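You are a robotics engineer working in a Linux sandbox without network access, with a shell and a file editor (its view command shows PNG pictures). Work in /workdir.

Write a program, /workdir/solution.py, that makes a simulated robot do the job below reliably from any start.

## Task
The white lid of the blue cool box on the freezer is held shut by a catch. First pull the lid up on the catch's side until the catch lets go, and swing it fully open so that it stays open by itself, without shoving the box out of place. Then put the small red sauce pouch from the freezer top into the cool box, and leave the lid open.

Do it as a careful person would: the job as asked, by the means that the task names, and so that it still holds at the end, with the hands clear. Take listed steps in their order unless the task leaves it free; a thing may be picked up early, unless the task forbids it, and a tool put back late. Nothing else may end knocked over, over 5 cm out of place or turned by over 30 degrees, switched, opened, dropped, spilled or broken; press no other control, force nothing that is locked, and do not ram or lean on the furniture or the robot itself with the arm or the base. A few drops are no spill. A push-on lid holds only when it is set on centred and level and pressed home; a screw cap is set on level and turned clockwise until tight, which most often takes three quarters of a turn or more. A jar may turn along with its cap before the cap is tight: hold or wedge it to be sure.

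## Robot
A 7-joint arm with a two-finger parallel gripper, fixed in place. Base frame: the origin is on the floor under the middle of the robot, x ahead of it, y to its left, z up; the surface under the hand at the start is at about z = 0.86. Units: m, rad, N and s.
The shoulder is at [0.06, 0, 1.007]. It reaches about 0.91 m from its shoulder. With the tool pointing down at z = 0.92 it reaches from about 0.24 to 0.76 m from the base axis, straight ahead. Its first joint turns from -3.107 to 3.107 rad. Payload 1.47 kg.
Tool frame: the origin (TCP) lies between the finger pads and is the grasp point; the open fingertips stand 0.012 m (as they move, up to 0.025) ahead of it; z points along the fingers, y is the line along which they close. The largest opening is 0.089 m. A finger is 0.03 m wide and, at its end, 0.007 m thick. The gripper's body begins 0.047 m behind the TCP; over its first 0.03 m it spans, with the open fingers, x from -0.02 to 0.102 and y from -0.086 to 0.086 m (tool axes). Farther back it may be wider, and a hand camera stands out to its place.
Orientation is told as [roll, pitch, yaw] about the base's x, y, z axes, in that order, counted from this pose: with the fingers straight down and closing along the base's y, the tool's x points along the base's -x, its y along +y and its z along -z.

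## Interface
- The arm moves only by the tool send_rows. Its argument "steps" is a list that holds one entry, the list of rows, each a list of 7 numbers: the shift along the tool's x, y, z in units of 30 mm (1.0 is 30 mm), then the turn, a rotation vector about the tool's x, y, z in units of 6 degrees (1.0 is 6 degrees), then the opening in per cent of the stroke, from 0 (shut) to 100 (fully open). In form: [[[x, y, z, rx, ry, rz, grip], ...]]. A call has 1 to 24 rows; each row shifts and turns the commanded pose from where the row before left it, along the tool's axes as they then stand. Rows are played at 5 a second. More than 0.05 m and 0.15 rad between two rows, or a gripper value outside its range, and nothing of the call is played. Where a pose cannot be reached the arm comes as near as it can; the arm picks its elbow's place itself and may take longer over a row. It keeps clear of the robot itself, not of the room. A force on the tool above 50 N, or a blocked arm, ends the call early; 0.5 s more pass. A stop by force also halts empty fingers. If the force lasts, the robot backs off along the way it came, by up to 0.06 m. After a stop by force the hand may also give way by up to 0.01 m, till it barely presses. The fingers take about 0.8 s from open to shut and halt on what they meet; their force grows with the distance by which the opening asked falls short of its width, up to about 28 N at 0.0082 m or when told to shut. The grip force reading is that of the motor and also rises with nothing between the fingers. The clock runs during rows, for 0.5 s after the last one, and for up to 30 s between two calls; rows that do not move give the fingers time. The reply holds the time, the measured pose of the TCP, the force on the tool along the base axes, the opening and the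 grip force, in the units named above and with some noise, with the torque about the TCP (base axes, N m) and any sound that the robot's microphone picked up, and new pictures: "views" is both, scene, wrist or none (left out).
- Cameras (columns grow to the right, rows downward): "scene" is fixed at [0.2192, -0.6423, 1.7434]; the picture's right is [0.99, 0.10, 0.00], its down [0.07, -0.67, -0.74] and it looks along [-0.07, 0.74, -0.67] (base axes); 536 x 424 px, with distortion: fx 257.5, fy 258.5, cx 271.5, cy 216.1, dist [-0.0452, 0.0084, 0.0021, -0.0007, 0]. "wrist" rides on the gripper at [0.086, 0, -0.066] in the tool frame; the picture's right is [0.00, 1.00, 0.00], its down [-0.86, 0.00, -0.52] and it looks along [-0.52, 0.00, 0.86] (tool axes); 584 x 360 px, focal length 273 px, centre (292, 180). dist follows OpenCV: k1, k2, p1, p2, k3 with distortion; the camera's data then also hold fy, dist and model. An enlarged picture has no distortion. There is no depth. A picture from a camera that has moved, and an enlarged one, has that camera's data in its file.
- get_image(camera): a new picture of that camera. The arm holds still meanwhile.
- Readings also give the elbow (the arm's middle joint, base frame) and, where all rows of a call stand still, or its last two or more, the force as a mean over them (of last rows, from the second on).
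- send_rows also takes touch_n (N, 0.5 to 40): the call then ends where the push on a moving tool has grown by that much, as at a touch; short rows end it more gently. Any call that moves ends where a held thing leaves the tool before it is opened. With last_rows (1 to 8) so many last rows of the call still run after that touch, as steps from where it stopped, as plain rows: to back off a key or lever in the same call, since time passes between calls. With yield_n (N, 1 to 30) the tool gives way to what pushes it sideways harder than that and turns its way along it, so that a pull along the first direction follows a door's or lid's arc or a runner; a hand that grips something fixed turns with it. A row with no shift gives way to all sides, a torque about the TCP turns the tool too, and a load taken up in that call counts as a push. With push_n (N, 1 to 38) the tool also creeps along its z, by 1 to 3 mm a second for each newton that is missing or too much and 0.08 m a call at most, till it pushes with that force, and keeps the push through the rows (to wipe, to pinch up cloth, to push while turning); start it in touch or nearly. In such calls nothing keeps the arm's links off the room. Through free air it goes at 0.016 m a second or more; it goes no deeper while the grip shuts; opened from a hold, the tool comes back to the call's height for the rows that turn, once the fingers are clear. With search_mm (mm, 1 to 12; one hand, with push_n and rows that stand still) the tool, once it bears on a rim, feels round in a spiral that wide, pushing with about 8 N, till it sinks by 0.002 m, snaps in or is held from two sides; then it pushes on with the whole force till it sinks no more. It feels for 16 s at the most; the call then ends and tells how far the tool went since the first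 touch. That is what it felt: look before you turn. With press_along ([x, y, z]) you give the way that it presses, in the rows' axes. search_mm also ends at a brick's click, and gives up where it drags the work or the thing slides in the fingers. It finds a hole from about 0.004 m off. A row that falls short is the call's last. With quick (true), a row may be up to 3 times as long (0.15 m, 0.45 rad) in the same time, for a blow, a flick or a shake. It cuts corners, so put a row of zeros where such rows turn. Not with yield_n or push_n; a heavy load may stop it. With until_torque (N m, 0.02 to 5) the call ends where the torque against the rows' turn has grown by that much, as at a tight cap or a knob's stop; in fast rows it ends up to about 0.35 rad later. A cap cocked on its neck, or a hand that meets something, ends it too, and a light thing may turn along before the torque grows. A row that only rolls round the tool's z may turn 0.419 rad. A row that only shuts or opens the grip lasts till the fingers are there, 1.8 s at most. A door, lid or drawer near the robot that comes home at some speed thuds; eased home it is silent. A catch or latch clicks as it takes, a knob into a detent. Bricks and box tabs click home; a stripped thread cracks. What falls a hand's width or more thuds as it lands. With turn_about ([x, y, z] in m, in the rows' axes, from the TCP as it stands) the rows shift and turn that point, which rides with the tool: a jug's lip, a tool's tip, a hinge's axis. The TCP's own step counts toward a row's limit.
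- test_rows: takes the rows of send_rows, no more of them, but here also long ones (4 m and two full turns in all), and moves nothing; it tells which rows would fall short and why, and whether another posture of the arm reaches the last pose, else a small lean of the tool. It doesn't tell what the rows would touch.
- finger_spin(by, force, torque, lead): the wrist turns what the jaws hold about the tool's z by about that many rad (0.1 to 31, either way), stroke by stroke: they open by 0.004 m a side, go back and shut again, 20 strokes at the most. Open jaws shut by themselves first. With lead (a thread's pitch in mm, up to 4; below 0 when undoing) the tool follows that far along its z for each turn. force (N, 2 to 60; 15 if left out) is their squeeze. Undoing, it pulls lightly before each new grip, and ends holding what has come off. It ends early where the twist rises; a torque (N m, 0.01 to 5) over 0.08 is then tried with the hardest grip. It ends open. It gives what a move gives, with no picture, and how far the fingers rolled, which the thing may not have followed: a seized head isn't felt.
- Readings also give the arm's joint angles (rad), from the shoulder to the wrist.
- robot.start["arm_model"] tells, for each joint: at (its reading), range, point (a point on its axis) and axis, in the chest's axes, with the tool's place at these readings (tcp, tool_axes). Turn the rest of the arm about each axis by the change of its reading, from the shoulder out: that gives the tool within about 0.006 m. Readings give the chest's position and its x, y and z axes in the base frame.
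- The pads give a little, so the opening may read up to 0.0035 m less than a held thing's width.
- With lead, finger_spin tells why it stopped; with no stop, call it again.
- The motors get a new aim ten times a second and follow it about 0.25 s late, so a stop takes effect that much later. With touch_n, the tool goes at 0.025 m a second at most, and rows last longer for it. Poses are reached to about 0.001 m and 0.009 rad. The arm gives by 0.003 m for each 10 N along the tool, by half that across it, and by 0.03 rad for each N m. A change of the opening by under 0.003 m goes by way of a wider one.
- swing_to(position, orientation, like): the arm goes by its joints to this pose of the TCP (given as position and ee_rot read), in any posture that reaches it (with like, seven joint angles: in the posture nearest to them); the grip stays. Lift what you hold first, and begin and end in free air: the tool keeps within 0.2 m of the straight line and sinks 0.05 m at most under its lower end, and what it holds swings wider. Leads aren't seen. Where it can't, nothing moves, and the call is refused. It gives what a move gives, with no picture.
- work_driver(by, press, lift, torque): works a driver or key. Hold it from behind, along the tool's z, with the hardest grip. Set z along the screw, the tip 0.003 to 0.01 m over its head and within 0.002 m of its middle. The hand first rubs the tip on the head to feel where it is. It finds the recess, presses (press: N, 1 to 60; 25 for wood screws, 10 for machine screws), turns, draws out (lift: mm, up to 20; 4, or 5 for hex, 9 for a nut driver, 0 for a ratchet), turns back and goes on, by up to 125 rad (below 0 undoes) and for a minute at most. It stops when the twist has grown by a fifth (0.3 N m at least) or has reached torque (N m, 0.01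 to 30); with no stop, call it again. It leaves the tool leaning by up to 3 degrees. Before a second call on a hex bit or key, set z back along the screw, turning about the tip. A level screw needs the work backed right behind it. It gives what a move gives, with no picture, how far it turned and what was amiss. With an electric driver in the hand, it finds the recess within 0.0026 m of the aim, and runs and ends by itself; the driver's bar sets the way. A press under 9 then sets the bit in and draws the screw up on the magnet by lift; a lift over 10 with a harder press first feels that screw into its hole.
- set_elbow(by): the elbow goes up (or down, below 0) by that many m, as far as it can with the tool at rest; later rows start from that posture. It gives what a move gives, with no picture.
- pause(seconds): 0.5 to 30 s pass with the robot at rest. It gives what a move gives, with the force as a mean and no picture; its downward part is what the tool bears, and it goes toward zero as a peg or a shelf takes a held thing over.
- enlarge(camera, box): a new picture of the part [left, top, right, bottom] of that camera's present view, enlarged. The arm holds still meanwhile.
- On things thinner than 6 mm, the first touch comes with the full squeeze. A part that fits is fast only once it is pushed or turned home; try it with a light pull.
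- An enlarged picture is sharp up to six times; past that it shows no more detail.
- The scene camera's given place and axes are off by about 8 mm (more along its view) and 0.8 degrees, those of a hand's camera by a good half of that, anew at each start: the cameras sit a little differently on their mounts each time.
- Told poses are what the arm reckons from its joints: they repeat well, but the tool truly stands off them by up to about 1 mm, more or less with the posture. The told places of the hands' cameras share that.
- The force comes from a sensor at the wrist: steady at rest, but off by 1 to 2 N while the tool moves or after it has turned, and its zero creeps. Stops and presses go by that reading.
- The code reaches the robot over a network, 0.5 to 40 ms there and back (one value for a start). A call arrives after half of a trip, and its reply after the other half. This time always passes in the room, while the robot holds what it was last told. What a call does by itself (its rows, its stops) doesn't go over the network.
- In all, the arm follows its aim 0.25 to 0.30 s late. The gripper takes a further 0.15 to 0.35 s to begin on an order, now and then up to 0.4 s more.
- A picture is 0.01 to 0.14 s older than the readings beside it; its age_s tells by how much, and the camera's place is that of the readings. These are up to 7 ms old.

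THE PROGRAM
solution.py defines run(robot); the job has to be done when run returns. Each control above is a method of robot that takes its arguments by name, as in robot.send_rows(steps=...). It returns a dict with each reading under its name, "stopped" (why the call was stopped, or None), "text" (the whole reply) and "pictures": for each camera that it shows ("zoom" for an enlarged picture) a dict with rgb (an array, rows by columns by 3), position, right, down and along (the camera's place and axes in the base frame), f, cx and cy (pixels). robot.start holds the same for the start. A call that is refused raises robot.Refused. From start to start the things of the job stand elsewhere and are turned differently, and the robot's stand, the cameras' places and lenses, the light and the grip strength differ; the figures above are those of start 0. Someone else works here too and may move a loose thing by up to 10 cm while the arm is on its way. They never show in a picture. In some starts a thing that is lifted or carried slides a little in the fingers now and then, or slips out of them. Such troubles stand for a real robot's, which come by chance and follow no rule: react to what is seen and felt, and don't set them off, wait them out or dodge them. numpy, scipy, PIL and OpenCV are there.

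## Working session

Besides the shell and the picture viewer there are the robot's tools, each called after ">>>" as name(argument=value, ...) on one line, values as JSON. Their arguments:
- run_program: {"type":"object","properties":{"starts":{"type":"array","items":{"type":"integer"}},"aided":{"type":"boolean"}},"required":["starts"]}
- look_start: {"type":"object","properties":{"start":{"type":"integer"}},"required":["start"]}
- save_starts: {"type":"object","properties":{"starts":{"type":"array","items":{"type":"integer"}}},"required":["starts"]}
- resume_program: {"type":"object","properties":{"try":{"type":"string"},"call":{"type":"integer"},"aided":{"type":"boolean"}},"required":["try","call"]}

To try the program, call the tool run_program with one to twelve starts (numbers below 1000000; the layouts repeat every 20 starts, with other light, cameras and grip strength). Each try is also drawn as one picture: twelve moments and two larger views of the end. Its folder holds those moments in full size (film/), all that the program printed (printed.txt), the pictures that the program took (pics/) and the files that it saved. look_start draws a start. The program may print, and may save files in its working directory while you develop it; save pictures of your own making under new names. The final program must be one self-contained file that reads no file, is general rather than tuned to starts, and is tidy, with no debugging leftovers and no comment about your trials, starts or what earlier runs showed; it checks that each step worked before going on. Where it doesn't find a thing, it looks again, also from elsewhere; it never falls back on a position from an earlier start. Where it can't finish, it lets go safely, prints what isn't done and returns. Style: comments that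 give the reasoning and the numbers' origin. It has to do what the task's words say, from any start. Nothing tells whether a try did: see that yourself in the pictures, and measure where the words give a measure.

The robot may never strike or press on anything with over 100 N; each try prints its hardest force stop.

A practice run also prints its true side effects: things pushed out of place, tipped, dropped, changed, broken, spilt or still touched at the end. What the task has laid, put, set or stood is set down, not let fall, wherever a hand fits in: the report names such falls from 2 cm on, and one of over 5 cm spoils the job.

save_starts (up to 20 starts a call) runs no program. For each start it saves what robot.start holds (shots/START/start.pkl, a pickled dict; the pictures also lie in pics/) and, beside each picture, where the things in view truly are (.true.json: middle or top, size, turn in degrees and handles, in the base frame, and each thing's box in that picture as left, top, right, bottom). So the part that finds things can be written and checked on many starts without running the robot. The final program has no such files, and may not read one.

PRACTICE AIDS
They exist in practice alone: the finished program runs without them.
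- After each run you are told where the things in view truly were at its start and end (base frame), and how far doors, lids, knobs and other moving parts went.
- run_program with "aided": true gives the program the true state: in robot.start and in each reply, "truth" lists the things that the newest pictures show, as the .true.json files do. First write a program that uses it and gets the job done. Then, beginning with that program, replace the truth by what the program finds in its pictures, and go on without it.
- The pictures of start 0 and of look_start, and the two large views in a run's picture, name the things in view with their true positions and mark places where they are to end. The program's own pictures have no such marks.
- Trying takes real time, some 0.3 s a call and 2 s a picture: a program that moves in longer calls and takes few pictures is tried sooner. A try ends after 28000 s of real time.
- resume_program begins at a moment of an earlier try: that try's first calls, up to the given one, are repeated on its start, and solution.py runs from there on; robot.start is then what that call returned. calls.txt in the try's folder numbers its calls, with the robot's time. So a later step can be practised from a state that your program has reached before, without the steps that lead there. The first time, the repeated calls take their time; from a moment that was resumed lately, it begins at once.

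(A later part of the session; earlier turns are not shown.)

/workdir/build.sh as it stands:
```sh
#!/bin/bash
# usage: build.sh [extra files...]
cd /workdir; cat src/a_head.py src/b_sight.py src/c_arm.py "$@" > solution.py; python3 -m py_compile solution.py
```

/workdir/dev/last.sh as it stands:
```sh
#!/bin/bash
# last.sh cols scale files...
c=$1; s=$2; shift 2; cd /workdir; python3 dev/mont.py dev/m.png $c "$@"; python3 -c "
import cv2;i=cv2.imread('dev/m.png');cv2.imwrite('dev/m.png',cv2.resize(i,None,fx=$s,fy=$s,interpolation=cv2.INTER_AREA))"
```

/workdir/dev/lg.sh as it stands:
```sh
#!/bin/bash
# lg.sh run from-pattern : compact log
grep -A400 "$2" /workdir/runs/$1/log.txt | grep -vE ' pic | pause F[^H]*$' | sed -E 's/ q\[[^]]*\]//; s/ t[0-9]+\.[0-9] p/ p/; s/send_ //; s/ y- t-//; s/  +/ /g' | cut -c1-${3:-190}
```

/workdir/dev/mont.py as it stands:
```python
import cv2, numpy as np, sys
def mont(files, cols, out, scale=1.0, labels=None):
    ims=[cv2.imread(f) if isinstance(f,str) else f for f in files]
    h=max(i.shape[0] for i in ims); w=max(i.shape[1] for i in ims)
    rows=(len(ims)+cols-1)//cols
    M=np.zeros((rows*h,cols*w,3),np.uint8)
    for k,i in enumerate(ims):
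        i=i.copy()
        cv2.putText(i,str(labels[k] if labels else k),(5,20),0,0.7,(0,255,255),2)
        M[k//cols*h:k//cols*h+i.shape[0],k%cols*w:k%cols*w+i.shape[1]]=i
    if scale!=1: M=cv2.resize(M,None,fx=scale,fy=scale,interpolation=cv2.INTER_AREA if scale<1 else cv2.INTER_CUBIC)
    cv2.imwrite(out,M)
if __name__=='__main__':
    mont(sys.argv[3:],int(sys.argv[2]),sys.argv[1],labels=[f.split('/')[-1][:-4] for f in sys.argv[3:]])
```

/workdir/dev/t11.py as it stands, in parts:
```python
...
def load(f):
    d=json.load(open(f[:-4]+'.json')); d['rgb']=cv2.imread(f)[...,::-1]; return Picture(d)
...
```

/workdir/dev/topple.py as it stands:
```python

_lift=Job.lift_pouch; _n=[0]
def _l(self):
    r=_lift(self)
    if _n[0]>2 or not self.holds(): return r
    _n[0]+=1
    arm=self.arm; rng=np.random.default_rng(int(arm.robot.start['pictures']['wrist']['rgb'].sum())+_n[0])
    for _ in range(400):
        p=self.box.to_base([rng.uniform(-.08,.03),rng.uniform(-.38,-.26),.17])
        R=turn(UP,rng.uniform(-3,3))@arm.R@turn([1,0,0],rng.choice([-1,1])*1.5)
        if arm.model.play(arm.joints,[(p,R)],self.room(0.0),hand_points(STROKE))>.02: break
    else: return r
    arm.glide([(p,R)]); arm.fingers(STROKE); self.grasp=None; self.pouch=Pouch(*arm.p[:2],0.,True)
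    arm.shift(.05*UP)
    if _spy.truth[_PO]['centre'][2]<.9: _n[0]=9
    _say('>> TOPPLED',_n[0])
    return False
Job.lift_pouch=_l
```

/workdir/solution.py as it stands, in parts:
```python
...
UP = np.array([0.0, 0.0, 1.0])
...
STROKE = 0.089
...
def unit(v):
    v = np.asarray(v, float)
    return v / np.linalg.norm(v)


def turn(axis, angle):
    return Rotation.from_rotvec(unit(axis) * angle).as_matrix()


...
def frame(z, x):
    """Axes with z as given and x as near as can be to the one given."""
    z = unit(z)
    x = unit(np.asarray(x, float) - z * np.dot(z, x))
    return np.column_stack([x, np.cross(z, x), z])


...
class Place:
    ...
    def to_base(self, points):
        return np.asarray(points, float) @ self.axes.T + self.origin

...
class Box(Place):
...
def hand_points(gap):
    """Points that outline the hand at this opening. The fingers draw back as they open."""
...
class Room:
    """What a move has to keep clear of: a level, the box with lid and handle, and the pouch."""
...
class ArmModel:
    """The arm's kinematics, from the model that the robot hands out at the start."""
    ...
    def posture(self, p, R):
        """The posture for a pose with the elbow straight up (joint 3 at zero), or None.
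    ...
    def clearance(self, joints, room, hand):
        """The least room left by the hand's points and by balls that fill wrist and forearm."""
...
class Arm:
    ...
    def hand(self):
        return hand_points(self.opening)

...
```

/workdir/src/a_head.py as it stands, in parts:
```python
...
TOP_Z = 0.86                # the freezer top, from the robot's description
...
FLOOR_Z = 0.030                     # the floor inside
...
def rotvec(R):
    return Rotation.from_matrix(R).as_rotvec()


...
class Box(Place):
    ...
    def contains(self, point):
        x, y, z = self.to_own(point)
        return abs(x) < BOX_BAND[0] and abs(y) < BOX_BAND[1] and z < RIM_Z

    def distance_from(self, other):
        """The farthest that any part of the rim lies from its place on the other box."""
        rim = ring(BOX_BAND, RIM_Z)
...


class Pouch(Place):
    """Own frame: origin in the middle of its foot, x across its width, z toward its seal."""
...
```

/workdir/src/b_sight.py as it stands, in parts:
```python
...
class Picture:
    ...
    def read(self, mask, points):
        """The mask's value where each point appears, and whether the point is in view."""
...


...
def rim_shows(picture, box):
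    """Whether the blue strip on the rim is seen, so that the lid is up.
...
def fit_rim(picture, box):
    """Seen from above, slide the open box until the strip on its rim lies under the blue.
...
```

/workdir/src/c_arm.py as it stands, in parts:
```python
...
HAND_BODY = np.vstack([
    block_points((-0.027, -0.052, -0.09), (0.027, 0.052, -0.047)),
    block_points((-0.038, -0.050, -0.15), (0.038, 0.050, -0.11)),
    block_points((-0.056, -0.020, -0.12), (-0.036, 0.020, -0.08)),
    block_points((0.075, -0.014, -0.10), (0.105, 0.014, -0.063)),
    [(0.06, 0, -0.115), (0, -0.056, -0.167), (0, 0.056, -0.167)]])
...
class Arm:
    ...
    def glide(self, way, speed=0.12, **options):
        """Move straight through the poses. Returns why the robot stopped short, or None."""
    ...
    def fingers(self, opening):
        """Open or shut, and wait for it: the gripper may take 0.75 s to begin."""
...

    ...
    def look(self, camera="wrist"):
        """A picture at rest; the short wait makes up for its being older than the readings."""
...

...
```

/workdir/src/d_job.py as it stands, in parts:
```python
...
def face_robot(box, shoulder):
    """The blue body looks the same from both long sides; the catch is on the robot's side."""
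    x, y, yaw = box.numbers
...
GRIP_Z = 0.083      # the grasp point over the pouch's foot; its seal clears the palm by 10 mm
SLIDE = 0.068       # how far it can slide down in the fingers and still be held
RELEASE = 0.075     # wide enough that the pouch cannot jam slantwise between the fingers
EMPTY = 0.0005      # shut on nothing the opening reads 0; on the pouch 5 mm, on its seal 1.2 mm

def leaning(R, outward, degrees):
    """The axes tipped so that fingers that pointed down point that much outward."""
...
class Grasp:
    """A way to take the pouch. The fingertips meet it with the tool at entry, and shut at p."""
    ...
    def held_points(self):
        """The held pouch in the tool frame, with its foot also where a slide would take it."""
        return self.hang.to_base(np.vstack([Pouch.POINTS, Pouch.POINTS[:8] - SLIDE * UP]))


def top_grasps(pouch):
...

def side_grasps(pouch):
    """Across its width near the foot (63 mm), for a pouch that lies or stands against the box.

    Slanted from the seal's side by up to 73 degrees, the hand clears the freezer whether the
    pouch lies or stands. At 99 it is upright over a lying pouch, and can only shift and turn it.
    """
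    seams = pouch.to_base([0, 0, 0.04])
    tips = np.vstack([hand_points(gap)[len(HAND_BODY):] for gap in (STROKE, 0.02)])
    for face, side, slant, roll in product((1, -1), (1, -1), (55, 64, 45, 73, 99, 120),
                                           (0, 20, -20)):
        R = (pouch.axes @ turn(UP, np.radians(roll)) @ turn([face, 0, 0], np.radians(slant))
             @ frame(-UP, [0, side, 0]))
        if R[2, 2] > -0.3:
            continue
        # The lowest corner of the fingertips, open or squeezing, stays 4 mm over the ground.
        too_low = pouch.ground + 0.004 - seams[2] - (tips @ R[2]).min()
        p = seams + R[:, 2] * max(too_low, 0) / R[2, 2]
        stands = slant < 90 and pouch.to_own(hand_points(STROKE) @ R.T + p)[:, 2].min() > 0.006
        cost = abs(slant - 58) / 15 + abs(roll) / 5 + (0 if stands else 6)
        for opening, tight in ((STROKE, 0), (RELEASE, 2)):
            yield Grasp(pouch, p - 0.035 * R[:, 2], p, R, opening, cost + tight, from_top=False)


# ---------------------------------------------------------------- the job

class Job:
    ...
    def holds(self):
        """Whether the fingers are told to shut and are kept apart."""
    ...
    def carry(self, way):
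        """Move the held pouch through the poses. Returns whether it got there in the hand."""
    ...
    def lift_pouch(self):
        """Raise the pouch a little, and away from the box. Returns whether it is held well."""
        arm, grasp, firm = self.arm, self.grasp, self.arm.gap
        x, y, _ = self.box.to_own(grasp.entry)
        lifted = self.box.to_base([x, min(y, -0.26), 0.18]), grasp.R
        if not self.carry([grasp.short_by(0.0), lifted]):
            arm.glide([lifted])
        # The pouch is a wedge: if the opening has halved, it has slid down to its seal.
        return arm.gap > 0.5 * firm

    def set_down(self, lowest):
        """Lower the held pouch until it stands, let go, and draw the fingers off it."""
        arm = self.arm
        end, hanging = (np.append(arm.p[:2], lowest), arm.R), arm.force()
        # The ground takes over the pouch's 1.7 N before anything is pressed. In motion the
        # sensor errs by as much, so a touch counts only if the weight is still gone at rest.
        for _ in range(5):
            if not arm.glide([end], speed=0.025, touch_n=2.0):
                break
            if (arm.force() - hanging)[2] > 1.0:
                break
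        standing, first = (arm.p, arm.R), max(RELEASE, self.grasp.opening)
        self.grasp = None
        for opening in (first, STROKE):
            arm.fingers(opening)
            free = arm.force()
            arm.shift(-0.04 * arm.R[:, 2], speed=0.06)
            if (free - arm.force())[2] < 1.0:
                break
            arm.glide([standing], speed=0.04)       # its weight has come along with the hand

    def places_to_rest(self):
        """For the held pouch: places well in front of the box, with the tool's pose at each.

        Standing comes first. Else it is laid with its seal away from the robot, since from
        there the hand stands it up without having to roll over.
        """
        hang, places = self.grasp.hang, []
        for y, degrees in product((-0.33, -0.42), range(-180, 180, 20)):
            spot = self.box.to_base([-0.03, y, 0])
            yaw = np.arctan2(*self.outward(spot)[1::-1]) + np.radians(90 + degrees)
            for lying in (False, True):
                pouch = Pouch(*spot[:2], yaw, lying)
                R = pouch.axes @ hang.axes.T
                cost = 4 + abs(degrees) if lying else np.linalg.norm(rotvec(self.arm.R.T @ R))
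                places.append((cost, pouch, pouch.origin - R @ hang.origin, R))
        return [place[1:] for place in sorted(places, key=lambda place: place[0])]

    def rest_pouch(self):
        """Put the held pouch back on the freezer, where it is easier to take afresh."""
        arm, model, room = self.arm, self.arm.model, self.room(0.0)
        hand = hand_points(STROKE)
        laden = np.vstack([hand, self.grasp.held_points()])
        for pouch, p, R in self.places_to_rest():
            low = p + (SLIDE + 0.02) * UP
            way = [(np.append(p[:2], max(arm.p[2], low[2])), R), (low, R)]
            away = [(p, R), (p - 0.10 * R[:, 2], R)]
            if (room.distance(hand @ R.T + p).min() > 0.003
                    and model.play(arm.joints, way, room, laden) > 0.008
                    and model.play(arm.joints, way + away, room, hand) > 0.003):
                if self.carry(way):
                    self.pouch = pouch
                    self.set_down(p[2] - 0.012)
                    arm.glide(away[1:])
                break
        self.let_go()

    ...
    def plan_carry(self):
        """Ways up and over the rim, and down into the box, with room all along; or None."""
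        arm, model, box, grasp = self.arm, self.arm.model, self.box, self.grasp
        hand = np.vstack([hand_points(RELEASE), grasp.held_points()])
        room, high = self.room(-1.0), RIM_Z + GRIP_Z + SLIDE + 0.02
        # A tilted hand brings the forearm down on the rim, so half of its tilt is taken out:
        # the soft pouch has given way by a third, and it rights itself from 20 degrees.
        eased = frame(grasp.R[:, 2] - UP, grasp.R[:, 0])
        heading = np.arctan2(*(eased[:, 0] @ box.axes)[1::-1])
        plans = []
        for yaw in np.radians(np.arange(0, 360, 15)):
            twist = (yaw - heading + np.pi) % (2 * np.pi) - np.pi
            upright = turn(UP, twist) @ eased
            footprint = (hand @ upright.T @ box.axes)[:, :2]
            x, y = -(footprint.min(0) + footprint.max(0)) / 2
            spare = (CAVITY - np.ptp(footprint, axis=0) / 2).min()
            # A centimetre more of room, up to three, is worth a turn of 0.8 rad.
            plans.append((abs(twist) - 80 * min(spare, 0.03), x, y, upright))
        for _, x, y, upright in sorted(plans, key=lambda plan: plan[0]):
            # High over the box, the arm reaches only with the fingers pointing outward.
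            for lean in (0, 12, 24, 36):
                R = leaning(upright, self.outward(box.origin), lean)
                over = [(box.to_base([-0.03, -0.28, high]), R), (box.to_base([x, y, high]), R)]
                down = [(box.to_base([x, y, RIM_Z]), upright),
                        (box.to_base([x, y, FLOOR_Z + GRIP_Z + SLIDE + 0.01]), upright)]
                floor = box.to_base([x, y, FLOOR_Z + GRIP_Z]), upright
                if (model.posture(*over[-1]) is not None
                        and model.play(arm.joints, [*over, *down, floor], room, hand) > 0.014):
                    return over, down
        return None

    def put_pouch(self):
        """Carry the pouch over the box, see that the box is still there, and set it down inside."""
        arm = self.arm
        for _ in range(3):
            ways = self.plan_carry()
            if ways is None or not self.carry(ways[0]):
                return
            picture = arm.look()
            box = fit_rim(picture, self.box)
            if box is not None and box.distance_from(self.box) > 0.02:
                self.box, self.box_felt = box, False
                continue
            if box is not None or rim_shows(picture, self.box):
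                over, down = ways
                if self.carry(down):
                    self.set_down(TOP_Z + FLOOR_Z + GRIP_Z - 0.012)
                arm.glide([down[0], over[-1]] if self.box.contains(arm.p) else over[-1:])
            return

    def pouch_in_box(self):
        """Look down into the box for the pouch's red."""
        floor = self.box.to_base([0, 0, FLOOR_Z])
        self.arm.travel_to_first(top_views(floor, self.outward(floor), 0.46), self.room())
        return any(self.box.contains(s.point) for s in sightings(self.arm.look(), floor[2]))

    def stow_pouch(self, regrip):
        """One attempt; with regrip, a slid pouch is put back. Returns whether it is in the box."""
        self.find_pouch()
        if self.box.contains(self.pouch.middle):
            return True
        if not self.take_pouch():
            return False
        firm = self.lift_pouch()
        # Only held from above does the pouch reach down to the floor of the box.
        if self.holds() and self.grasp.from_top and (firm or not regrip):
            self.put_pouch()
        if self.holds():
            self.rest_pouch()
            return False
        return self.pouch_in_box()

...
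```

```bash
cd /workdir; python3 dev/sum.py 019 | cut -c1-1100; for s in 62; do echo == $s; dev/lg.sh 019_start$s 'TOPPLED 9' 150 | grep -vE 'swing|rim_shows|fit_box|box_is|study|open_lid|stow|carry|places' | head -75; done
```

```text
019_start62 touch lift find take raise pouch=F find take raise set rest find take raise set rest find take raise set rest find take raise set rest find take raise set rest find take raise set rest find take raise set rest find take raise set rest find take raise set rest | #11 REFUSED it found no way there; nothing moved; #54 hand[-2, 0, 21]; #88 hand[-22, -1, 29]; #90 hand[-17, 1, 35]; #92 hand[-18, 0, 33]; #122 hand[9, 1, 15]; #126 hand[11, 2, 23]; #128 pouch->[ 0.127 -0.389  0.874] t-; #162 hand[-10, -15, 36]; #164 hand[-3, -11, 41]; #166 hand[-9, -10, 47]; #168 pouch->[ 0.124 -0.427  0.874] t-; #196 hand[9, 3, 16]; #200 hand[10, 3, 21]; #202 pouch->[ 0.119 -0.414  0.874] t-; #235 hand[9, 2, 16]; #239 hand[13, 1, 20]; #241 pouch->[ 0.122 -0.449  0.874] t-; #277 hand[10, 2, 15]; #281 hand[11, 2, 20]; #283 pouch->[ 0.132 -0.4    0.874] t-; #316 hand[9, 2, 16]; #320 hand[9, 4, 26]; #322 pouch->[ 0.125 -0.407  0.874] t-; #355 hand[9, 1, 14]; #357 hand[11, 1, 20]; #359 hand[10, 1, 20]; #361 pouch->[ 0.136 -0.402  0.874] t-; #394 hand[10, 1, 15]; #398 hand[11, 1, 16]; #400 pouch->[ 0.15
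019_start70 touch lift find take raise pouch=F find take raise pouch=F find take raise set rest find take raise set rest find take! find take raise set rest find take raise set rest find take raise set rest find take raise set rest find take raise set rest | #50 hand[1, -1, 22]; #85 hand[1, 2, 22]; #87 hand[1, -4, 23]; #91 REFUSED it found no way there; nothing moved; #123 hand[-20, -2, 29]; #127 hand[-18, 1, 31]; #157 hand[10, 1, 13]; #161 hand[12, 1, 18]; #163 pouch->[ 0.446 -0.132  0.919] t-; #165 pouch->[ 0.491 -0.098  0.877] t-; #218 hand[16, -3, 11]; #222 hand[18, 0, 17]; #224 pouch->[ 0.487 -0.084  0.877] t-; #250 hand[14, -3, 11]; #254 hand[14, -2, 13]; #256 pouch->[ 0.479 -0.079  0.877] t-; #282 hand[13, -2, 12]; #286 hand[15, -1, 14]; #288 pouch->[ 0.48  -0.08   0.877] t-; #314 hand[14, -3, 11]; #318 hand[14, -1, 13]; #320 pouch->[ 0.479 -0.08   0.877] t-; #346 hand[13, -3, 11]; #350 hand[14, -2, 13]; #352 pouch->[ 0.481 -0.077  0.877] t-
019_start71 touch lift find take raise pouch=F find take raise set rest find take raise set rest find take raise set rest find take raise set rest find take raise set rest find take raise set rest find take raise set rest find take! find take raise set rest | #51 hand[-1, 0, 22]; #86 hand[-22, -1, 17]; #90 hand[-22, -3, 20]; #124 hand[11, 1, 13]; #128 hand[14, 2, 18]; #130 pouch->[ 0.469 -0.151  0.919] t-; #132 pouch->[ 0.427 -0.189  0.877] t-; #157 hand[15, -3, 13]; #161 hand[16, -4, 15]; #163 pouch->[ 0.485 -0.054  0.877] t-; #191 hand[11, -2, 15]; #195 hand[11, -1, 16]; #197 pouch->[ 0.551 -0.101  0.877] t-; #224 hand[13, -3, 14]; #228 hand[12, -3, 17]; #230 pouch->[ 0.545 -0.097  0.877] t-; #262 hand[14, -3, 13]; #266 hand[15, -3, 16]; #268 pouch->[ 0.545 -0.099  0.877] t-; #295 hand[13, -3, 13]; #299 hand[13, -2, 15]; #301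 pouch->[ 0.541 -0.09   0.877] t-; #351 hand[17, -4, 12]; #355 hand[16, -2, 17]; #357 pouch->[ 0.544 -0.105  0.877] t-
019_start74 touch lift find take raise pouch=F find take raise set rest | #51 hand[-2, 1, 22]; #85 hand[10, 1, 14]; #87 hand[7, -2, 20]; #89 hand[8, -1, 21]; #91 hand[8, -1, 21]; #93 hand[8, 0, 21]; #95 hand[8, 0, 21]; #97 hand[8, -1, 22]
== 62
>> TOPPLED 9
>> pouch_in_box (0.1s) False
 #64 p[ 0.509 -0.235 1.234] F[-0.6, 0.0, 0.4] gap 0.0888 pouch [0.287, -0.235, 0.873]
>> fit_pouch (0.1s) [ 0.286 -0.236] 179.4 err [-1. -1.] LYING miss [[-5, -3]]
 #71 p[ 0.218 -0.373 1.261] F[-1.5, -0.6, 0.5] gap 0.0888 pouch [0.287, -0.235, 0.873]
>> fit_pouch (0.1s) [ 0.285 -0.235] -4.2 err [-2. -0.] LYING miss [[-8, -1]]
>> find_pouch (0.1s) None
 #79 p[ 0.28 -0.305 0.968] F[-0.8, 0.5, 1.3] gap 0.0888 pouch [0.287, -0.235, 0.873]
>> fit_pouch (0.1s) [ 0.286 -0.237] 180.0 err [-1. -2.] LYING miss [[-7, -3], [-7, -3]]
 #82 p[ 0.28 -0.305 0.969] F[-0.4, 0.4, 0.6] gap 0.0888 pouch [0.287, -0.235, 0.873]
 #83 p[ 0.286 -0.28 0.937] F[-0.2, -0.6, -0.3] gap 0.0888 pouch [0.287, -0.235, 0.873]
>> fit_pouch (0.1s) [ 0.286 -0.238] 178.1 err [-1. -3.] LYING miss [[-9, -3], [-5, -2], [-5, -3]]
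 #86 p[ 0.286 -0.28 0.937] F[-0.5, -0.3, -0.1] gap 0.0888 pouch [0.287, -0.235, 0.873]
 #87 p[ 0.286 -0.264 0.892] F[-0.1, -0.1, 0.3] gap 0.0888 pouch [0.287, -0.235, 0.873]
 #88 p[ 0.285 -0.265 0.896] F[-2.2, 1.5, 7.8] gap 0.0176 pouch [0.287, -0.234, 0.877] INHAND [-22. -1. 29.]
>> take_pouch (0.3s) True
 #89 p[ 0.285 -0.276 1.041] F[0.4, 0.3, -1.3] gap 0.0097 pouch [0.286, -0.247, 1.018] INHAND [-19. 0. 32.]
>> lift_pouch (0.0s) True
 #90 p[ 0.221 -0.385 0.981] F[1.1, 0.1, -1.3] gap 0.0092 pouch [0.204, -0.407, 0.954] INHAND [-17. 1. 35.]
 #92 p[ 0.222 -0.385 0.905] F[0.0, -0.2, 0.2] gap 0.0092 pouch [0.203, -0.407, 0.881] INHAND [-18. -0. 33.] STOP stopped in row 17: the force on the t
 #94 p[ 0.222 -0.385 0.905] F[0.2, -0.5, 0.4] gap 0.0888 pouch [0.204, -0.408, 0.874]
 #96 p[ 0.231 -0.374 0.943] F[0.2, -0.3, 0.0] gap 0.0888 pouch [0.204, -0.408, 0.874]
>> set_down (0.0s) None
 #98 p[ 0.245 -0.357 0.986] F[-0.3, -0.2, 0.2] gap 0.0888 pouch [0.204, -0.408, 0.874]
>> rest_pouch (0.3s) None
 #99 p[ 0.245 -0.357 0.986] F[-0.3, -0.4, 0.3] gap 0.0888 pouch [0.204, -0.408, 0.874]
 #105 p[ 0.219 -0.372 1.261] F[-1.6, -0.9, 0.0] gap 0.0888 pouch [0.204, -0.408, 0.874]
>> fit_pouch (0.1s) [ 0.206 -0.41 ] 321.3 err [ 2. -2.] LYING miss [[-3, -2]]
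>> find_pouch (0.1s) None
 #113 p[ 0.162 -0.464 0.969] F[-1.6, 0.0, 0.7] gap 0.0888 pouch [0.204, -0.408, 0.874]
>> fit_pouch (0.1s) [ 0.205 -0.411] 320.7 err [ 1. -3.] LYING miss [[-5, -2], [-6, -2]]
 #116 p[ 0.162 -0.464 0.968] F[-1.5, 0.5, 0.6] gap 0.0888 pouch [0.204, -0.408, 0.874]
 #117 p[ 0.186 -0.433 0.927] F[0.0, -0.2, 0.2] gap 0.0888 pouch [0.204, -0.408, 0.874]
>> fit_pouch (0.1s) [ 0.204 -0.411] -39.6 err [-0. -3.] LYING miss [[-6, -2], [-5, -2], [-7, -2]]
 #120 p[ 0.185 -0.434 0.927] F[-0.1, 0.0, 0.1] gap 0.0888 pouch [0.204, -0.408, 0.874]
 #121 p[ 0.206 -0.409 0.893] F[0.0, 0.1, -0.3] gap 0.0888 pouch [0.204, -0.408, 0.874]
 #122 p[ 0.205 -0.411 0.896] F[-1.7, -0.7, 8.3] gap 0.0111 pouch [0.206, -0.407, 0.879] INHAND [ 9. 1. 15.]
>> take_pouch (0.2s) True
 #123 p[ 0.19 -0.427 1.039] F[-0.1, -0.3, -2.1] gap 0.0105 pouch [0.193, -0.423, 1.018] INHAND [11. -0. 19.]
>> lift_pouch (0.0s) True
 #124 p[ 0.224 -0.409 1.002] F[-0.2, -0.5, -1.6] gap 0.0105 pouch [0.202, -0.403, 0.999] INHAND [11. 2. 20.]
 #126 p[ 0.225 -0.409 0.925] F[0.0, -0.2, 1.0] gap 0.0067 pouch [0.2, -0.403, 0.921] INHAND [11. 2. 23.] STOP stopped in row 18: the force on the tool
 #128 p[ 0.224 -0.409 0.924] F[0.0, -0.2, 0.4] gap 0.0884 pouch [0.127, -0.389, 0.874]
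 #130 p[ 0.256 -0.415 0.948] F[0.0, 0.5, -0.2] gap 0.0884 pouch [0.127, -0.389, 0.874]
>> set_down (0.0s) None
 #132 p[ 0.305 -0.423 0.971] F[-0.2, 0.1, 0.0] gap 0.0884 pouch [0.127, -0.389, 0.874]
>> rest_pouch (0.2s) None
 #133 p[ 0.305 -0.423 0.972] F[-0.2, 0.1, -0.1] gap 0.0884 pouch [0.127, -0.389, 0.874]
 #144 p[ 0.219 -0.373 1.261] F[0.7, -1.1, -1.1] gap 0.0884 pouch [0.127, -0.389, 0.874]
>> fit_pouch (0.0s) [ 0.126 -0.39 ] 255.4 err [-1. -1.] LYING miss [[-4, -1]]
>> find_pouch (0.1s) None
 #153 p[ 0.039 -0.409 0.972] F[1.2, -0.8, -1.1] gap 0.0884 pouch [0.127, -0.389, 0.874]
>> fit_pouch (0.0s) [ 0.127 -0.39 ] 255.6 err [-0. -1.] LYING miss [[-4, -1], [-6, -3]]
 #156 p[ 0.039 -0.409 0.972] F[0.9, -0.9, -1.1] gap 0.0884 pouch [0.127, -0.389, 0.874]
 #157 p[ 0.082 -0.403 0.933] F[-0.2, 0.4, -0.1] gap 0.0884 pouch [0.127, -0.389, 0.874]
>> fit_pouch (0.1s) [ 0.126 -0.39 ] 255.7 err [-1. -1.] LYING miss [[-4, -1], [-6, -3], [-6, -3]]
 #160 p[ 0.082 -0.404 0.933] F[0.2, 0.3, -0.1] gap 0.0884 pouch [0.127, -0.389, 0.874]
 #161 p[ 0.117 -0.399 0.902] F[-0.2, -0.2, -0.2] gap 0.0884 pouch [0.127, -0.389, 0.874]
 #162 p[ 0.116 -0.399 0.902] F[-0.4, -0.4, -0.1] gap 0.0017 pouch [0.139, -0.378, 0.876] INHAND [-10. -15. 36.]
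>> take_pouch (0.3s) True
 #163 p[ 0.091 -0.403 1.04 ] F[0.2, -0.2, -2.0] gap 0.0017 pouch [0.116, -0.382, 1.012] INHAND [ -9. -14. 39.]
>> lift_pouch (0.0s) True
 #164 p[ 0.237 -0.411 1.011] F[0.7, 1.2, -1.1] gap 0.0017 pouch [0.204, -0.394, 0.989] INHAND [ -3. -11. 41.]
 #166 p[ 0.237 -0.411 0.941] F[0.1, -0.4, 0.5] gap 0.0017 pouch [0.196, -0.393, 0.921] INHAND [ -9. -10. 47.] STOP stopped in row 17: the force on the
 #168 p[ 0.237 -0.411 0.941] F[0.2, 0.4, 0.1] gap 0.0888 pouch [0.124, -0.427, 0.874]
 #170 p[ 0.269 -0.417 0.963] F[-0.3, -0.3, 0.3] gap 0.0888 pouch [0.124, -0.427, 0.874]
>> set_down (0.0s) None
 #172 p[ 0.316 -0.426 0.979] F[0.0, -0.2, 0.0] gap 0.0888 pouch [0.124, -0.427, 0.874]
>> rest_pouch (0.2s) None
 #173 p[ 0.316 -0.425 0.979] F[-0.2, 0.2, 0.4] gap 0.0888 pouch [0.124, -0.427, 0.874]
 #179 p[ 0.219 -0.372 1.261] F[-1.5, -1.1, 0.2] gap 0.0888 pouch [0.124, -0.427, 0.874]
>> fit_pouch (0.1s) [ 0.124 -0.429] 278.7 err [-0. -2.] LYING miss [[-3, -1]]
>> find_pouch (0.1s) None
 #187 p[ 0.054 -0.44 0.968] F[-3.1, -0.1, 0.8] gap 0.0888 pouch [0.124, -0.427, 0.874]
>> fit_pouch (0.1s) [ 0.123 -0.429] 278.2 err [-1. -2.] LYING miss [[-4, -1], [-6, -2]]
```

```bash
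cd /workdir && dev/lg.sh 019_start74 'TOPPLED' 150 | grep -vE 'swing|rim_shows|fit_box|box_is|study|open_lid|stow|carry|places' | tail -32; ls runs/019_start74/pics | grep png | tail -12 | tr '\n' ' '
```

```text
 #76 p[ 0.485 -0.144 0.969] F[1.1, 0.3, -4.3] gap 0.0888 pouch [0.459, -0.08, 0.873]
>> fit_pouch (0.1s) [ 0.459 -0.081] 21.0 err [-0. -1.] LYING miss [[-5, -2], [-6, -3]]
 #79 p[ 0.485 -0.144 0.969] F[0.7, 0.2, -4.3] gap 0.0888 pouch [0.459, -0.08, 0.873]
 #80 p[ 0.469 -0.108 0.927] F[-0.1, 0.1, 0.3] gap 0.0888 pouch [0.459, -0.08, 0.873]
>> fit_pouch (0.1s) [ 0.459 -0.082] 20.9 err [-0. -2.] LYING miss [[-6, -2], [-5, -2], [-7, -2]]
 #83 p[ 0.469 -0.108 0.927] F[-0.1, 0.1, 0.3] gap 0.0888 pouch [0.459, -0.08, 0.873]
 #84 p[ 0.457 -0.079 0.893] F[0.1, 0.0, -0.3] gap 0.0888 pouch [0.459, -0.08, 0.873]
 #85 p[ 0.459 -0.08 0.896] F[1.3, -0.2, 6.2] gap 0.0159 pouch [0.457, -0.077, 0.879] INHAND [10. 1. 14.]
>> take_pouch (0.3s) True
 #86 p[ 0.466 -0.102 1.04 ] F[0.0, 0.2, -2.1] gap 0.0144 pouch [0.463, -0.098, 1.02] INHAND [11. 1. 17.]
>> lift_pouch (0.0s) True
 #87 p[ 0.499 -0.129 1.002] F[-0.1, -0.4, 4.2] gap 0.0060 pouch [0.485, -0.144, 0.996] INHAND [ 7. -2. 20.]
 #89 p[ 0.5 -0.129 0.925] F[-0.3, -0.2, 0.0] gap 0.0063 pouch [0.484, -0.144, 0.92] INHAND [ 8. -1. 21.] STOP stopped in row 18: the force on the tool
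 #91 p[ 0.5 -0.129 0.924] F[-0.2, 0.2, 1.2] gap 0.0060 pouch [0.484, -0.144, 0.918] INHAND [ 8. -1. 21.] STOP stopped in row 3: the force on the tool 
 #93 p[ 0.5 -0.129 0.922] F[0.1, 0.2, 2.5] gap 0.0060 pouch [0.484, -0.143, 0.917] INHAND [ 8. 0. 21.] STOP stopped in row 3: the force on the tool ch
 #95 p[ 0.5 -0.128 0.921] F[-0.5, 0.1, 3.3] gap 0.0057 pouch [0.484, -0.143, 0.916] INHAND [ 8. -0. 21.] STOP stopped in row 3: the force on the tool 
 #97 p[ 0.501 -0.128 0.921] F[-0.9, 0.4, 3.8] gap 0.0057 pouch [0.484, -0.144, 0.915] INHAND [ 8. -1. 22.] STOP stopped in row 3: the force on the too
 #99 p[ 0.5 -0.129 0.921] F[-0.2, 0.1, 0.1] gap 0.0888 pouch [0.48, -0.143, 0.919]
 #101 p[ 0.524 -0.107 0.943] F[0.3, -0.1, 0.0] gap 0.0888 pouch [0.481, -0.142, 0.919]
>> set_down (0.0s) None
 #103 p[ 0.559 -0.075 0.971] F[0.0, 0.0, 0.2] gap 0.0888 pouch [0.481, -0.142, 0.919]
>> rest_pouch (0.3s) None
 #104 p[ 0.559 -0.075 0.971] F[-0.2, 0.0, 0.0] gap 0.0888 pouch [0.481, -0.142, 0.919]
 #115 p[ 0.471 -0.11 1.262] F[2.9, -0.2, -3.1] gap 0.0888 pouch [0.481, -0.142, 0.919]
>> fit_pouch (0.0s) NONE n=1
>> fit_pouch (0.1s) [ 0.494 -0.129] -93.2 err [13. 13.] miss [[-10, 4]]
>> fit_pouch (0.0s) NONE n=1
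>> fit_pouch (0.0s) NONE n=1
>> fit_pouch (0.0s) [ 0.486 -0.141] 142.7 err [5. 1.] miss [[-8, -1]]
>> fit_pouch (0.1s) NONE n=1
>> fit_pouch (0.1s) [ 0.485 -0.134] 146.1 err [4. 8.] miss [[-3, 0]]
>> fit_pouch (0.1s) NONE n=1
091_wrist.png 097_wrist.png 101_wrist.png 139_wrist.png 146_wrist.png 147_scene.png 150_wrist.png 153_wrist.png 156_wrist.png 160_wrist.png 164_wrist.png 168_wrist.png 
```

```bash
cd /workdir && ls runs/019_start71/pics | grep png | sed -n 16,24p | tr '\n' ' '; dev/last.sh 3 0.8 runs/019_start74/pics/{139,146,150,153,156,160}_wrist.png
```

```text
129_wrist.png 136_wrist.png 141_wrist.png 146_wrist.png 167_wrist.png 173_wrist.png 179_wrist.png 183_wrist.png 205_wrist.png 
```

View /workdir/dev/m.png

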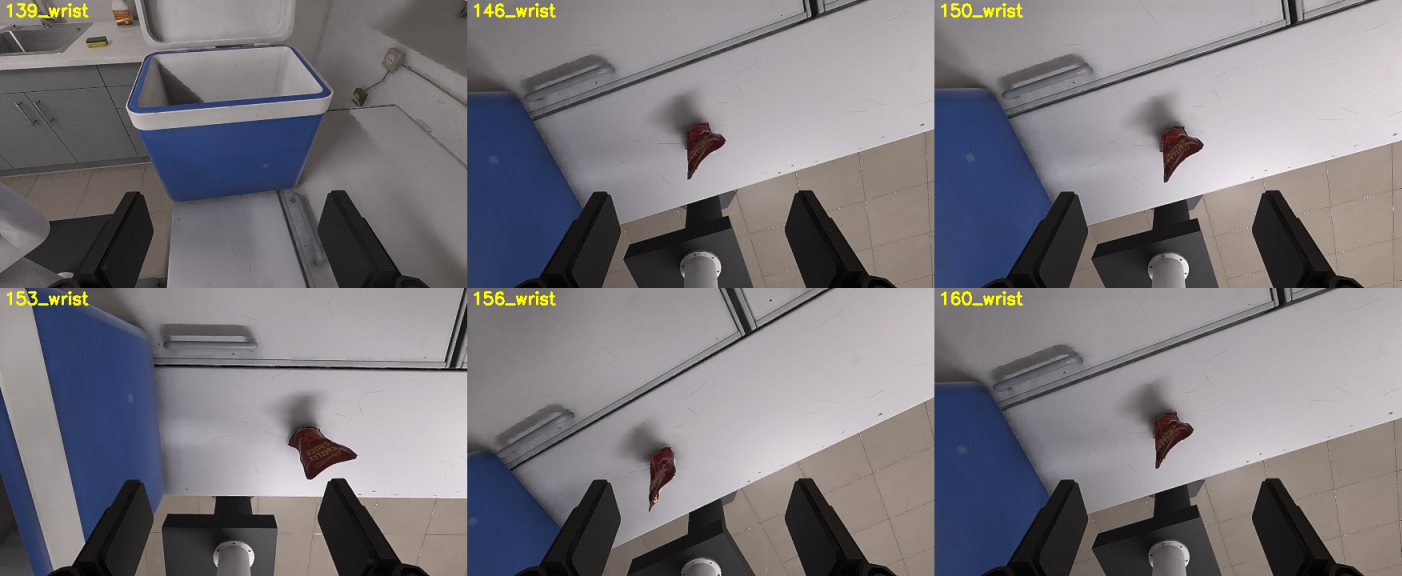

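```bash
cd /workdir && cat dev/t6.py | head -50; cat > dev/t15.py <<'E'
# how deep can the TCP go with an upright hand?
import sys,pickle,json,numpy as np
sys.path.insert(0,'/workdir')
from solution import *
for k in range(20):
    st=pickle.load(open('shots/%d/start.pkl'%k,'rb')); T={t['name']:t for f in('scene','wrist') for t in json.load(open('shots/%d/pics/000_%s.true.json'%(k,f)))['things']}
    m=ArmModel(st); b=T['cool box']; box=face_robot(Box(*b['centre'][:2],np.radians(b['yaw'])),m.shoulder); room=Room(-1,box,True)
    out=unit((box.origin-m.shoulder)*[1,1,0]); hand=hand_points(STROKE); res=[]
    for z in (0.113,0.08,0.065):
        best=(-1,); cen=-1
        for yaw in range(0,360,30):
          for lean in (0,10,-10):
            R=leaning(turn(UP,np.radians(yaw))@box.axes@frame(-UP,[1,0,0]),out,lean)
            fp=(hand@R.T@box.axes)[:,:2]; c=-(fp.min(0)+fp.max(0))/2
            for dx in (0,.025,.05):
                p=box.to_base([c[0]+dx*np.sign(out@box.axes[:,0]),c[1],z]); q=m.posture(p,R)
                if q is None: continue
                cl=m.clearance(q,room,hand)
                if cl>best[0]: best=(round(cl,3),yaw,lean,dx)
                if lean==0 and dx==0: cen=max(cen,round(cl,3))
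        res.append((z,float(cen),*map(float,best)))
    print(k,b['centre'][:2],b['yaw'],res)
E
./build.sh src/d_job.py; python3 dev/t15.py
```

```text
exec(open('dev/t5.py').read().split("if __name__")[0])
def setup(i,po=None):
    job,p0=world(i); a=job.arm; M=a.model; job.lid_open=True; job.pouch=po(job.box) if po else p0
    def at(q): a.joints=q; a.p,a.R=M.pose(q)[:2]
    at(next(q for q in (M.posture(*v) for v in front_views(job.box)) if q is not None))
    for k,(p,R) in enumerate(top_views(job.pouch.middle,job.outward(job.pouch.middle),.38)):
        g=M.posture(p,R)
        if g is not None and M.clearance(g,job.room(.16),a.hand)>.025 and a.route(g,job.room(.16)): at(g); break
    def glide(way,**k):
        q=a.joints
        for p,R in steps_through(a.p,a.R,way,.025,.12):
            q=M.solve(q,p,R)
            if q is None: raise Stuck('ik')
        at(q)
    a.glide=glide
    return job,a,M,at
def take(job,a,M,at):
    for gr in islice(job.grasps(a.R),10):
        q=M.posture(*gr.short_by(.07))
        if a.route(q,job.room()): break
    else: return None
    at(q); a.glide(gr.way_in()); job.grasp=gr; a.reply=dict(a.reply,finger_gap=.05); job.lift_pouch(); return gr
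if __name__=='__main__':
  for i in range(20):
    job,a,M,at=setup(i); t0=time.time(); out=[i]; gr=take(job,a,M,at)
    out+=['grasp cost %.1f'%gr.cost,gr.opening,'tilt %.0f'%np.degrees(np.arccos(min(1,-gr.R[2,2])))]
    w=job.plan_carry()
    if w: over,down=w; out+=['put',job.box.to_own(down[0][0]),(job.box.axes.T@down[0][1])[:,0],'lean %.0f'%np.degrees(np.arccos(min(1,-over[-1][1][2,2])))]
    print(*out,'%.1fs'%(time.time()-t0))
0 [0.508, 0.278] 0.0 [(0.113, 0.025, 0.025, 330.0, -10.0, 0.05), (0.08, 0.006, 0.015, 240.0, -10.0, 0.0), (0.065, -0.003, 0.008, 270.0, -10.0, 0.05)]
1 [0.52, -0.127] -45.0 [(0.113, 0.025, 0.025, 330.0, -10.0, 0.05), (0.08, 0.007, 0.018, 270.0, -10.0, 0.0), (0.065, -0.0, 0.013, 270.0, -10.0, 0.05)]
2 [0.52, -0.127] -45.0 [(0.113, 0.025, 0.025, 330.0, -10.0, 0.05), (0.08, 0.007, 0.019, 270.0, -10.0, 0.0), (0.065, -0.0, 0.013, 270.0, -10.0, 0.05)]
3 [0.458, 0.278] 0.0 [(0.113, 0.025, 0.025, 330.0, -10.0, 0.05), (0.08, 0.004, 0.018, 270.0, -10.0, 0.0), (0.065, -0.001, 0.006, 240.0, -10.0, 0.0)]
4 [0.59, -0.127] -45.0 [(0.113, 0.025, 0.025, 330.0, -10.0, 0.05), (0.08, 0.006, 0.013, 300.0, -10.0, 0.0), (0.065, -0.005, 0.008, 270.0, -10.0, 0.05)]
5 [0.458, 0.428] 0.0 [(0.113, 0.025, 0.025, 330.0, -10.0, 0.05), (0.08, -0.002, 0.007, 300.0, -10.0, 0.0), (0.065, -0.009, -0.003, 0.0, -10.0, 0.025)]
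6 [0.555, -0.163] -45.0 [(0.113, 0.025, 0.025, 330.0, -10.0, 0.05), (0.08, 0.01, 0.016, 240.0, -10.0, 0.0), (0.065, -0.003, 0.016, 270.0, -10.0, 0.05)]
7 [0.555, -0.163] -45.0 [(0.113, 0.025, 0.025, 330.0, -10.0, 0.05), (0.08, 0.01, 0.016, 240.0, -10.0, 0.0), (0.065, -0.003, 0.016, 270.0, -10.0, 0.05)]
8 [0.458, 0.228] 0.0 [(0.113, 0.025, 0.025, 330.0, -10.0, 0.05), (0.08, 0.007, 0.019, 270.0, -10.0, 0.0), (0.065, 0.001, 0.013, 270.0, -10.0, 0.05)]
9 [0.508, 0.278] 0.0 [(0.113, 0.025, 0.025, 330.0, -10.0, 0.05), (0.08, 0.006, 0.015, 240.0, -10.0, 0.0), (0.065, -0.003, 0.008, 270.0, -10.0, 0.05)]
10 [0.458, 0.278] 0.0 [(0.113, 0.025, 0.025, 330.0, -10.0, 0.05), (0.08, 0.004, 0.018, 270.0, -10.0, 0.0), (0.065, -0.001, 0.006, 240.0, -10.0, 0.0)]
11 [0.508, 0.278] 0.0 [(0.113, 0.025, 0.025, 330.0, -10.0, 0.05), (0.08, 0.006, 0.015, 240.0, -10.0, 0.0), (0.065, -0.003, 0.008, 270.0, -10.0, 0.05)]
12 [0.508, 0.328] 0.0 [(0.113, 0.025, 0.025, 330.0, -10.0, 0.05), (0.08, 0.003, 0.012, 240.0, -10.0, 0.0), (0.065, -0.006, 0.001, 270.0, -10.0, 0.05)]
13 [0.458, 0.278] 0.0 [(0.113, 0.025, 0.025, 330.0, -10.0, 0.05), (0.08, 0.004, 0.018, 270.0, -10.0, 0.0), (0.065, -0.001, 0.006, 240.0, -10.0, 0.0)]
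14 [0.508, 0.278] 0.0 [(0.113, 0.025, 0.025, 330.0, -10.0, 0.05), (0.08, 0.006, 0.015, 240.0, -10.0, 0.0), (0.065, -0.003, 0.008, 270.0, -10.0, 0.05)]
15 [0.233, 0.555] 45.0 [(0.113, 0.025, 0.025, 330.0, -10.0, 0.05), (0.08, 0.005, 0.011, 270.0, -10.0, 0.025), (0.065, -0.008, 0.007, 240.0, -10.0, 0.025)]
16 [0.508, 0.328] 0.0 [(0.113, 0.025, 0.025, 330.0, -10.0, 0.05), (0.08, 0.003, 0.012, 240.0, -10.0, 0.0), (0.065, -0.006, 0.001, 270.0, -10.0, 0.05)]
17 [0.59, -0.127] -45.0 [(0.113, 0.025, 0.025, 330.0, -10.0, 0.05), (0.08, 0.006, 0.013, 240.0, -10.0, 0.0), (0.065, -0.005, 0.008, 270.0, -10.0, 0.05)]
18 [0.508, 0.278] 0.0 [(0.113, 0.025, 0.025, 330.0, -10.0, 0.05), (0.08, 0.006, 0.015, 240.0, -10.0, 0.0), (0.065, -0.003, 0.008, 270.0, -10.0, 0.05)]
19 [0.304, 0.484] 45.0 [(0.113, 0.025, 0.025, 330.0, -10.0, 0.05), (0.08, 0.009, 0.016, 240.0, -10.0, 0.025), (0.065, -0.004, 0.016, 240.0, -10.0, 0.025)]
```

```bash
cd /workdir && python3 - <<'E'
s=open('src/d_job.py').read()
def rep(a,b):
    global s
    assert s.count(a)==1,(s.count(a),a)
    s=s.replace(a,b)
rep('''        """The held pouch in the tool frame, with its foot also where a slide would take it."""
        return self.hang.to_base(np.vstack([Pouch.POINTS, Pouch.POINTS[:8] - SLIDE * UP]))
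''','''        """The held pouch in the tool frame, with its foot also where a slide would take it."""
        slide = SLIDE if self.from_top else 0.0
        return self.hang.to_base(np.vstack([Pouch.POINTS, Pouch.POINTS[:8] - slide * UP]))
''')
a=s.index('def side_grasps(pouch):')
b=s.index("# ---------------------------------------------------------------- the job")
s=s[:a]+'''def side_grasps(pouch):
    """Across its width near the foot (63 mm), for a pouch that lies or stands against the box.

    The slant counts from the seal's side; at 99 degrees the hand is upright over a lying pouch.
    A little more than that is best, since the pouch then hangs lowest under the fingers.
    """
    seams = pouch.to_base([0, 0, 0.04])
    tips = np.vstack([hand_points(gap)[len(HAND_BODY):] for gap in (STROKE, 0.0)])
    for face, side, slant, roll in product((1, -1), (1, -1), (120, 99, 73, 64, 55, 45),
                                           (0, 20, -20)):
        R = (pouch.axes @ turn(UP, np.radians(roll)) @ turn([face, 0, 0], np.radians(slant))
             @ frame(-UP, [0, side, 0]))
        if R[2, 2] > -0.3:
            continue
        # The lowest corner of the fingertips, open or shut, stays 4 mm over the ground.
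        too_low = pouch.ground + 0.004 - seams[2] - (tips @ R[2]).min()
        p = seams + R[:, 2] * max(too_low, 0) / R[2, 2]
        for opening in (STROKE, RELEASE):
            cost = abs(slant - 115) / 20 + abs(roll) / 5 + (STROKE - opening) / 0.007
            yield Grasp(pouch, p - 0.035 * R[:, 2], p, R, opening, cost, from_top=False)


'''+s[b:]
rep('''        standing, first = (arm.p, arm.R), max(RELEASE, self.grasp.opening)
        self.grasp = None
        for opening in (first, STROKE):
''','''        standing, self.grasp = (arm.p, arm.R), None
        for opening in (RELEASE, STROKE):
''')
a=s.index('    def places_to_rest(self):')
b=s.index('    def rest_pouch(self):')
s=s[:a]+'''    def places_to_rest(self):
        """Places for the held pouch well in front of the box, each with the tool's pose there."""
        hang, places = self.grasp.hang, []
        for y, yaw in product((-0.33, -0.42), np.radians(range(0, 360, 20))):
            # Gripped across its width, it is dented too much to stand again.
            pouch = Pouch(*self.box.to_base([-0.03, y, 0])[:2], yaw, not self.grasp.from_top)
            R = pouch.axes @ hang.axes.T
            places.append((pouch, pouch.origin - R @ hang.origin, R))
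        return sorted(places, key=lambda place: np.linalg.norm(rotvec(self.arm.R.T @ place[2])))

'''+s[b:]
rep('''        """Ways up and over the rim, and down into the box, with room all along; or None."""''',
    '''        """Ways over the rim and down into the box, and the level at which they end; or None."""''')
rep('''        # A tilted hand brings the forearm down on the rim, so half of its tilt is taken out:
        # the soft pouch has given way by a third, and it rights itself from 20 degrees.
        eased = frame(grasp.R[:, 2] - UP, grasp.R[:, 0])
''','''        if grasp.from_top:
            # A tilted hand brings the forearm down on the rim, so half of its tilt is taken out:
            # the soft pouch has given way by a third, and it rights itself from 20 degrees.
            eased, depths = frame(grasp.R[:, 2] - UP, grasp.R[:, 0]), [FLOOR_Z + GRIP_Z]
        else:
            # It would touch with the TCP at 0.06 to 0.08; the upright hand goes as deep as it can.
            eased, depths = frame(-UP, grasp.R[:, 0]), [0.085, 0.095, 0.105]
''')
rep('''        for _, x, y, upright in sorted(plans, key=lambda plan: plan[0]):
''','''        plans.sort(key=lambda plan: plan[0])
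        for depth, (_, x, y, upright) in product(depths, plans):
''')
rep('''                floor = box.to_base([x, y, FLOOR_Z + GRIP_Z]), upright
''','''                floor = box.to_base([x, y, depth]), upright
''')
rep('''                    return over, down
''','''                    return over, down, TOP_Z + depth
''')
a=s.index('    def put_pouch(self):')
b=s.index('    def pouch_in_box(self):')
s=s[:a]+'''    def put_pouch(self):
        """Carry the pouch over the box, see that the box is still there, and set it down inside."""
        arm = self.arm
        for _ in range(3):
            plan = self.plan_carry()
            if plan is None:
                return
            over, down, level = plan
            if not self.carry(over):
                return
            picture = arm.look()
            box = fit_rim(picture, self.box)
            if box is not None and box.distance_from(self.box) > 0.02:
                self.box, self.box_felt = box, False
                continue
            if box is not None or rim_shows(picture, self.box):
                if self.carry(down):
                    self.set_down(level - OVERSHOOT)
                arm.glide([down[0], over[-1]] if self.box.contains(arm.p) else over[-1:])
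            return

'''+s[b:]
rep("self.set_down(p[2] - 0.012)","self.set_down(p[2] - OVERSHOOT)")
rep('''EMPTY = 0.0005 ''','''OVERSHOOT = 0.012   # how far past the reckoned level the hand may sink in feeling for the ground
EMPTY = 0.0005 ''')
rep('''        # Only held from above does the pouch reach down to the floor of the box.
        if self.holds() and self.grasp.from_top and (firm or not regrip):
''','''        if self.holds() and (firm or not regrip):
''')
rep('''        # The pouch is a wedge: if the opening has halved, it has slid down to its seal.
        return arm.gap > 0.5 * firm
''','''        # From the top the pouch is a wedge: if the opening has halved, it has slid to its seal.
        return arm.gap > 0.5 * firm or not grasp.from_top
''')
open('src/d_job.py','w').write(s)
E
./build.sh src/d_job.py; cat dev/t5.py | head -30; cat dev/t13.py
```

```text
import sys,pickle,json,time; sys.path.insert(0,'dev')
exec(''.join(open('src/'+f).read() for f in ('a_head.py','b_sight.py','c_arm.py','d_job.py')))
np.set_printoptions(precision=2,suppress=True,linewidth=160)
class FR:
    class Refused(Exception): pass
def world(i):
    s=pickle.load(open(f'shots/{i}/start.pkl','rb')); T={}
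    for c in ('scene','wrist'):
        for x in json.load(open(f'shots/{i}/pics/000_{c}.true.json'))['things']: T[x['name']]=x
    r=FR(); r.start=s; job=Job(r); job.box=Box(*T['cool box']['centre'][:2],np.radians(T['cool box']['yaw']))
    p=T['small chilli sauce pouch']
    return job,Pouch(*p['centre'][:2],np.radians(p['yaw']),False)
if __name__=='__main__':
  for i in (0,1,3,4,5,6,8,12,15,19):
    job,_=world(i); a=job.arm; M=a.model; b=job.box
    q=a.joints
    for p,R in steps_through(a.p,a.R,[(np.array([*a.p[:2],1.333]),a.R),(np.array([.27,0,1.343]),TOOL_DOWN)],.02,.1): q=M.solve(q,p,R)
    a.joints=q; out=[i,q]
    for k,(p,R) in enumerate(front_views(b)):
        g=M.posture(p,R)
        if g is not None:
            r=a.route(g,job.room()); out+=[k,g,r and len(r)]
            if r: a.joints=g; break
    g=M.posture(b.to_base([0,-.128-.145,.275]),poking_axes(b)); r=a.route(g,job.room()); out+=[g,r and len(r)]
    print(*out)
exec(open('dev/t6.py').read().split("\nif __name__")[0])
from multiprocessing import Pool
def one(k):
    rng=np.random.default_rng(k); i=k%20; lying=int(sys.argv[1])
    x,y,yaw=rng.uniform(-.14,.12),rng.uniform(-.6,-.15),rng.uniform(0,2*np.pi)
    if len(sys.argv)>3: y=rng.uniform(-.3,-.15)
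    mk=lambda b:Pouch(*b.to_base([x,y,0])[:2],yaw+b.numbers[2],lying)
    t0=time.process_time(); res=[]
    for n in range(4):
        job,a,M,at=setup(i,mk)
        if n==0:
            gap=-job.box.to_own(job.pouch.to_base(Pouch.POINTS))[:,1].max()-.122; r=np.hypot(*job.pouch.middle[:2])
            if gap<0: return None
        try:
            gr=take(job,a,M,at)
            if gr is None: res.append('NOGRASP'); break
            if not gr.squeeze and job.plan_carry() is not None: res.append('ok'); break
            done=[]; job.set_down=lambda z:(done.append(a.joints),setattr(job,'grasp',None)); job.let_go=lambda:None; job.rest_pouch()
            if not done: res.append('NOREST'); break
            res.append('lay' if job.pouch.lying else 'stand'); po=job.pouch; mk=lambda b:po
        except Stuck as e: res.append('ERR'+str(e)); break
    return ' '.join(res),i,round(x,2),round(y,2),int(np.degrees(yaw)),round(gap,3),round(r,2),round(time.process_time()-t0,1)
R=[r for r in Pool(2).map(one,range(int(sys.argv[2]))) if r]
from collections import Counter
print(Counter(r[0] for r in R), 'max cpu',max(r[-1] for r in R))
for r in sorted(R,key=lambda r:(r[0],r[4]))[:400]:
    if not r[0].endswith('ok'): print(*r)
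```

```bash
cd /workdir && sed -i "s/if not gr.squeeze and job.plan_carry() is not None: res.append('ok'); break/w=job.plan_carry()\n            if w is not None: res.append('%.3f ok'%(w[2]-TOP_Z)); break/" dev/t13.py && sed -i 's/if w: over,down=w;/if w: over,down,_=w;/' dev/t6.py && (time timeout 550 python3 dev/t13.py 1 80) 2>&1 | tail -20
```

```text
Counter({'0.105 ok': 71, '0.095 ok': 4, '0.085 ok': 1}) max cpu 5.0

real	2m18.300s
user	3m59.500s
sys	0m0.219s
```

```bash
cd /workdir && ./build.sh src/d_job.py dev/wrap.py dev/topple.py && python3 -c "import solution"
```

```text
(no output)
```

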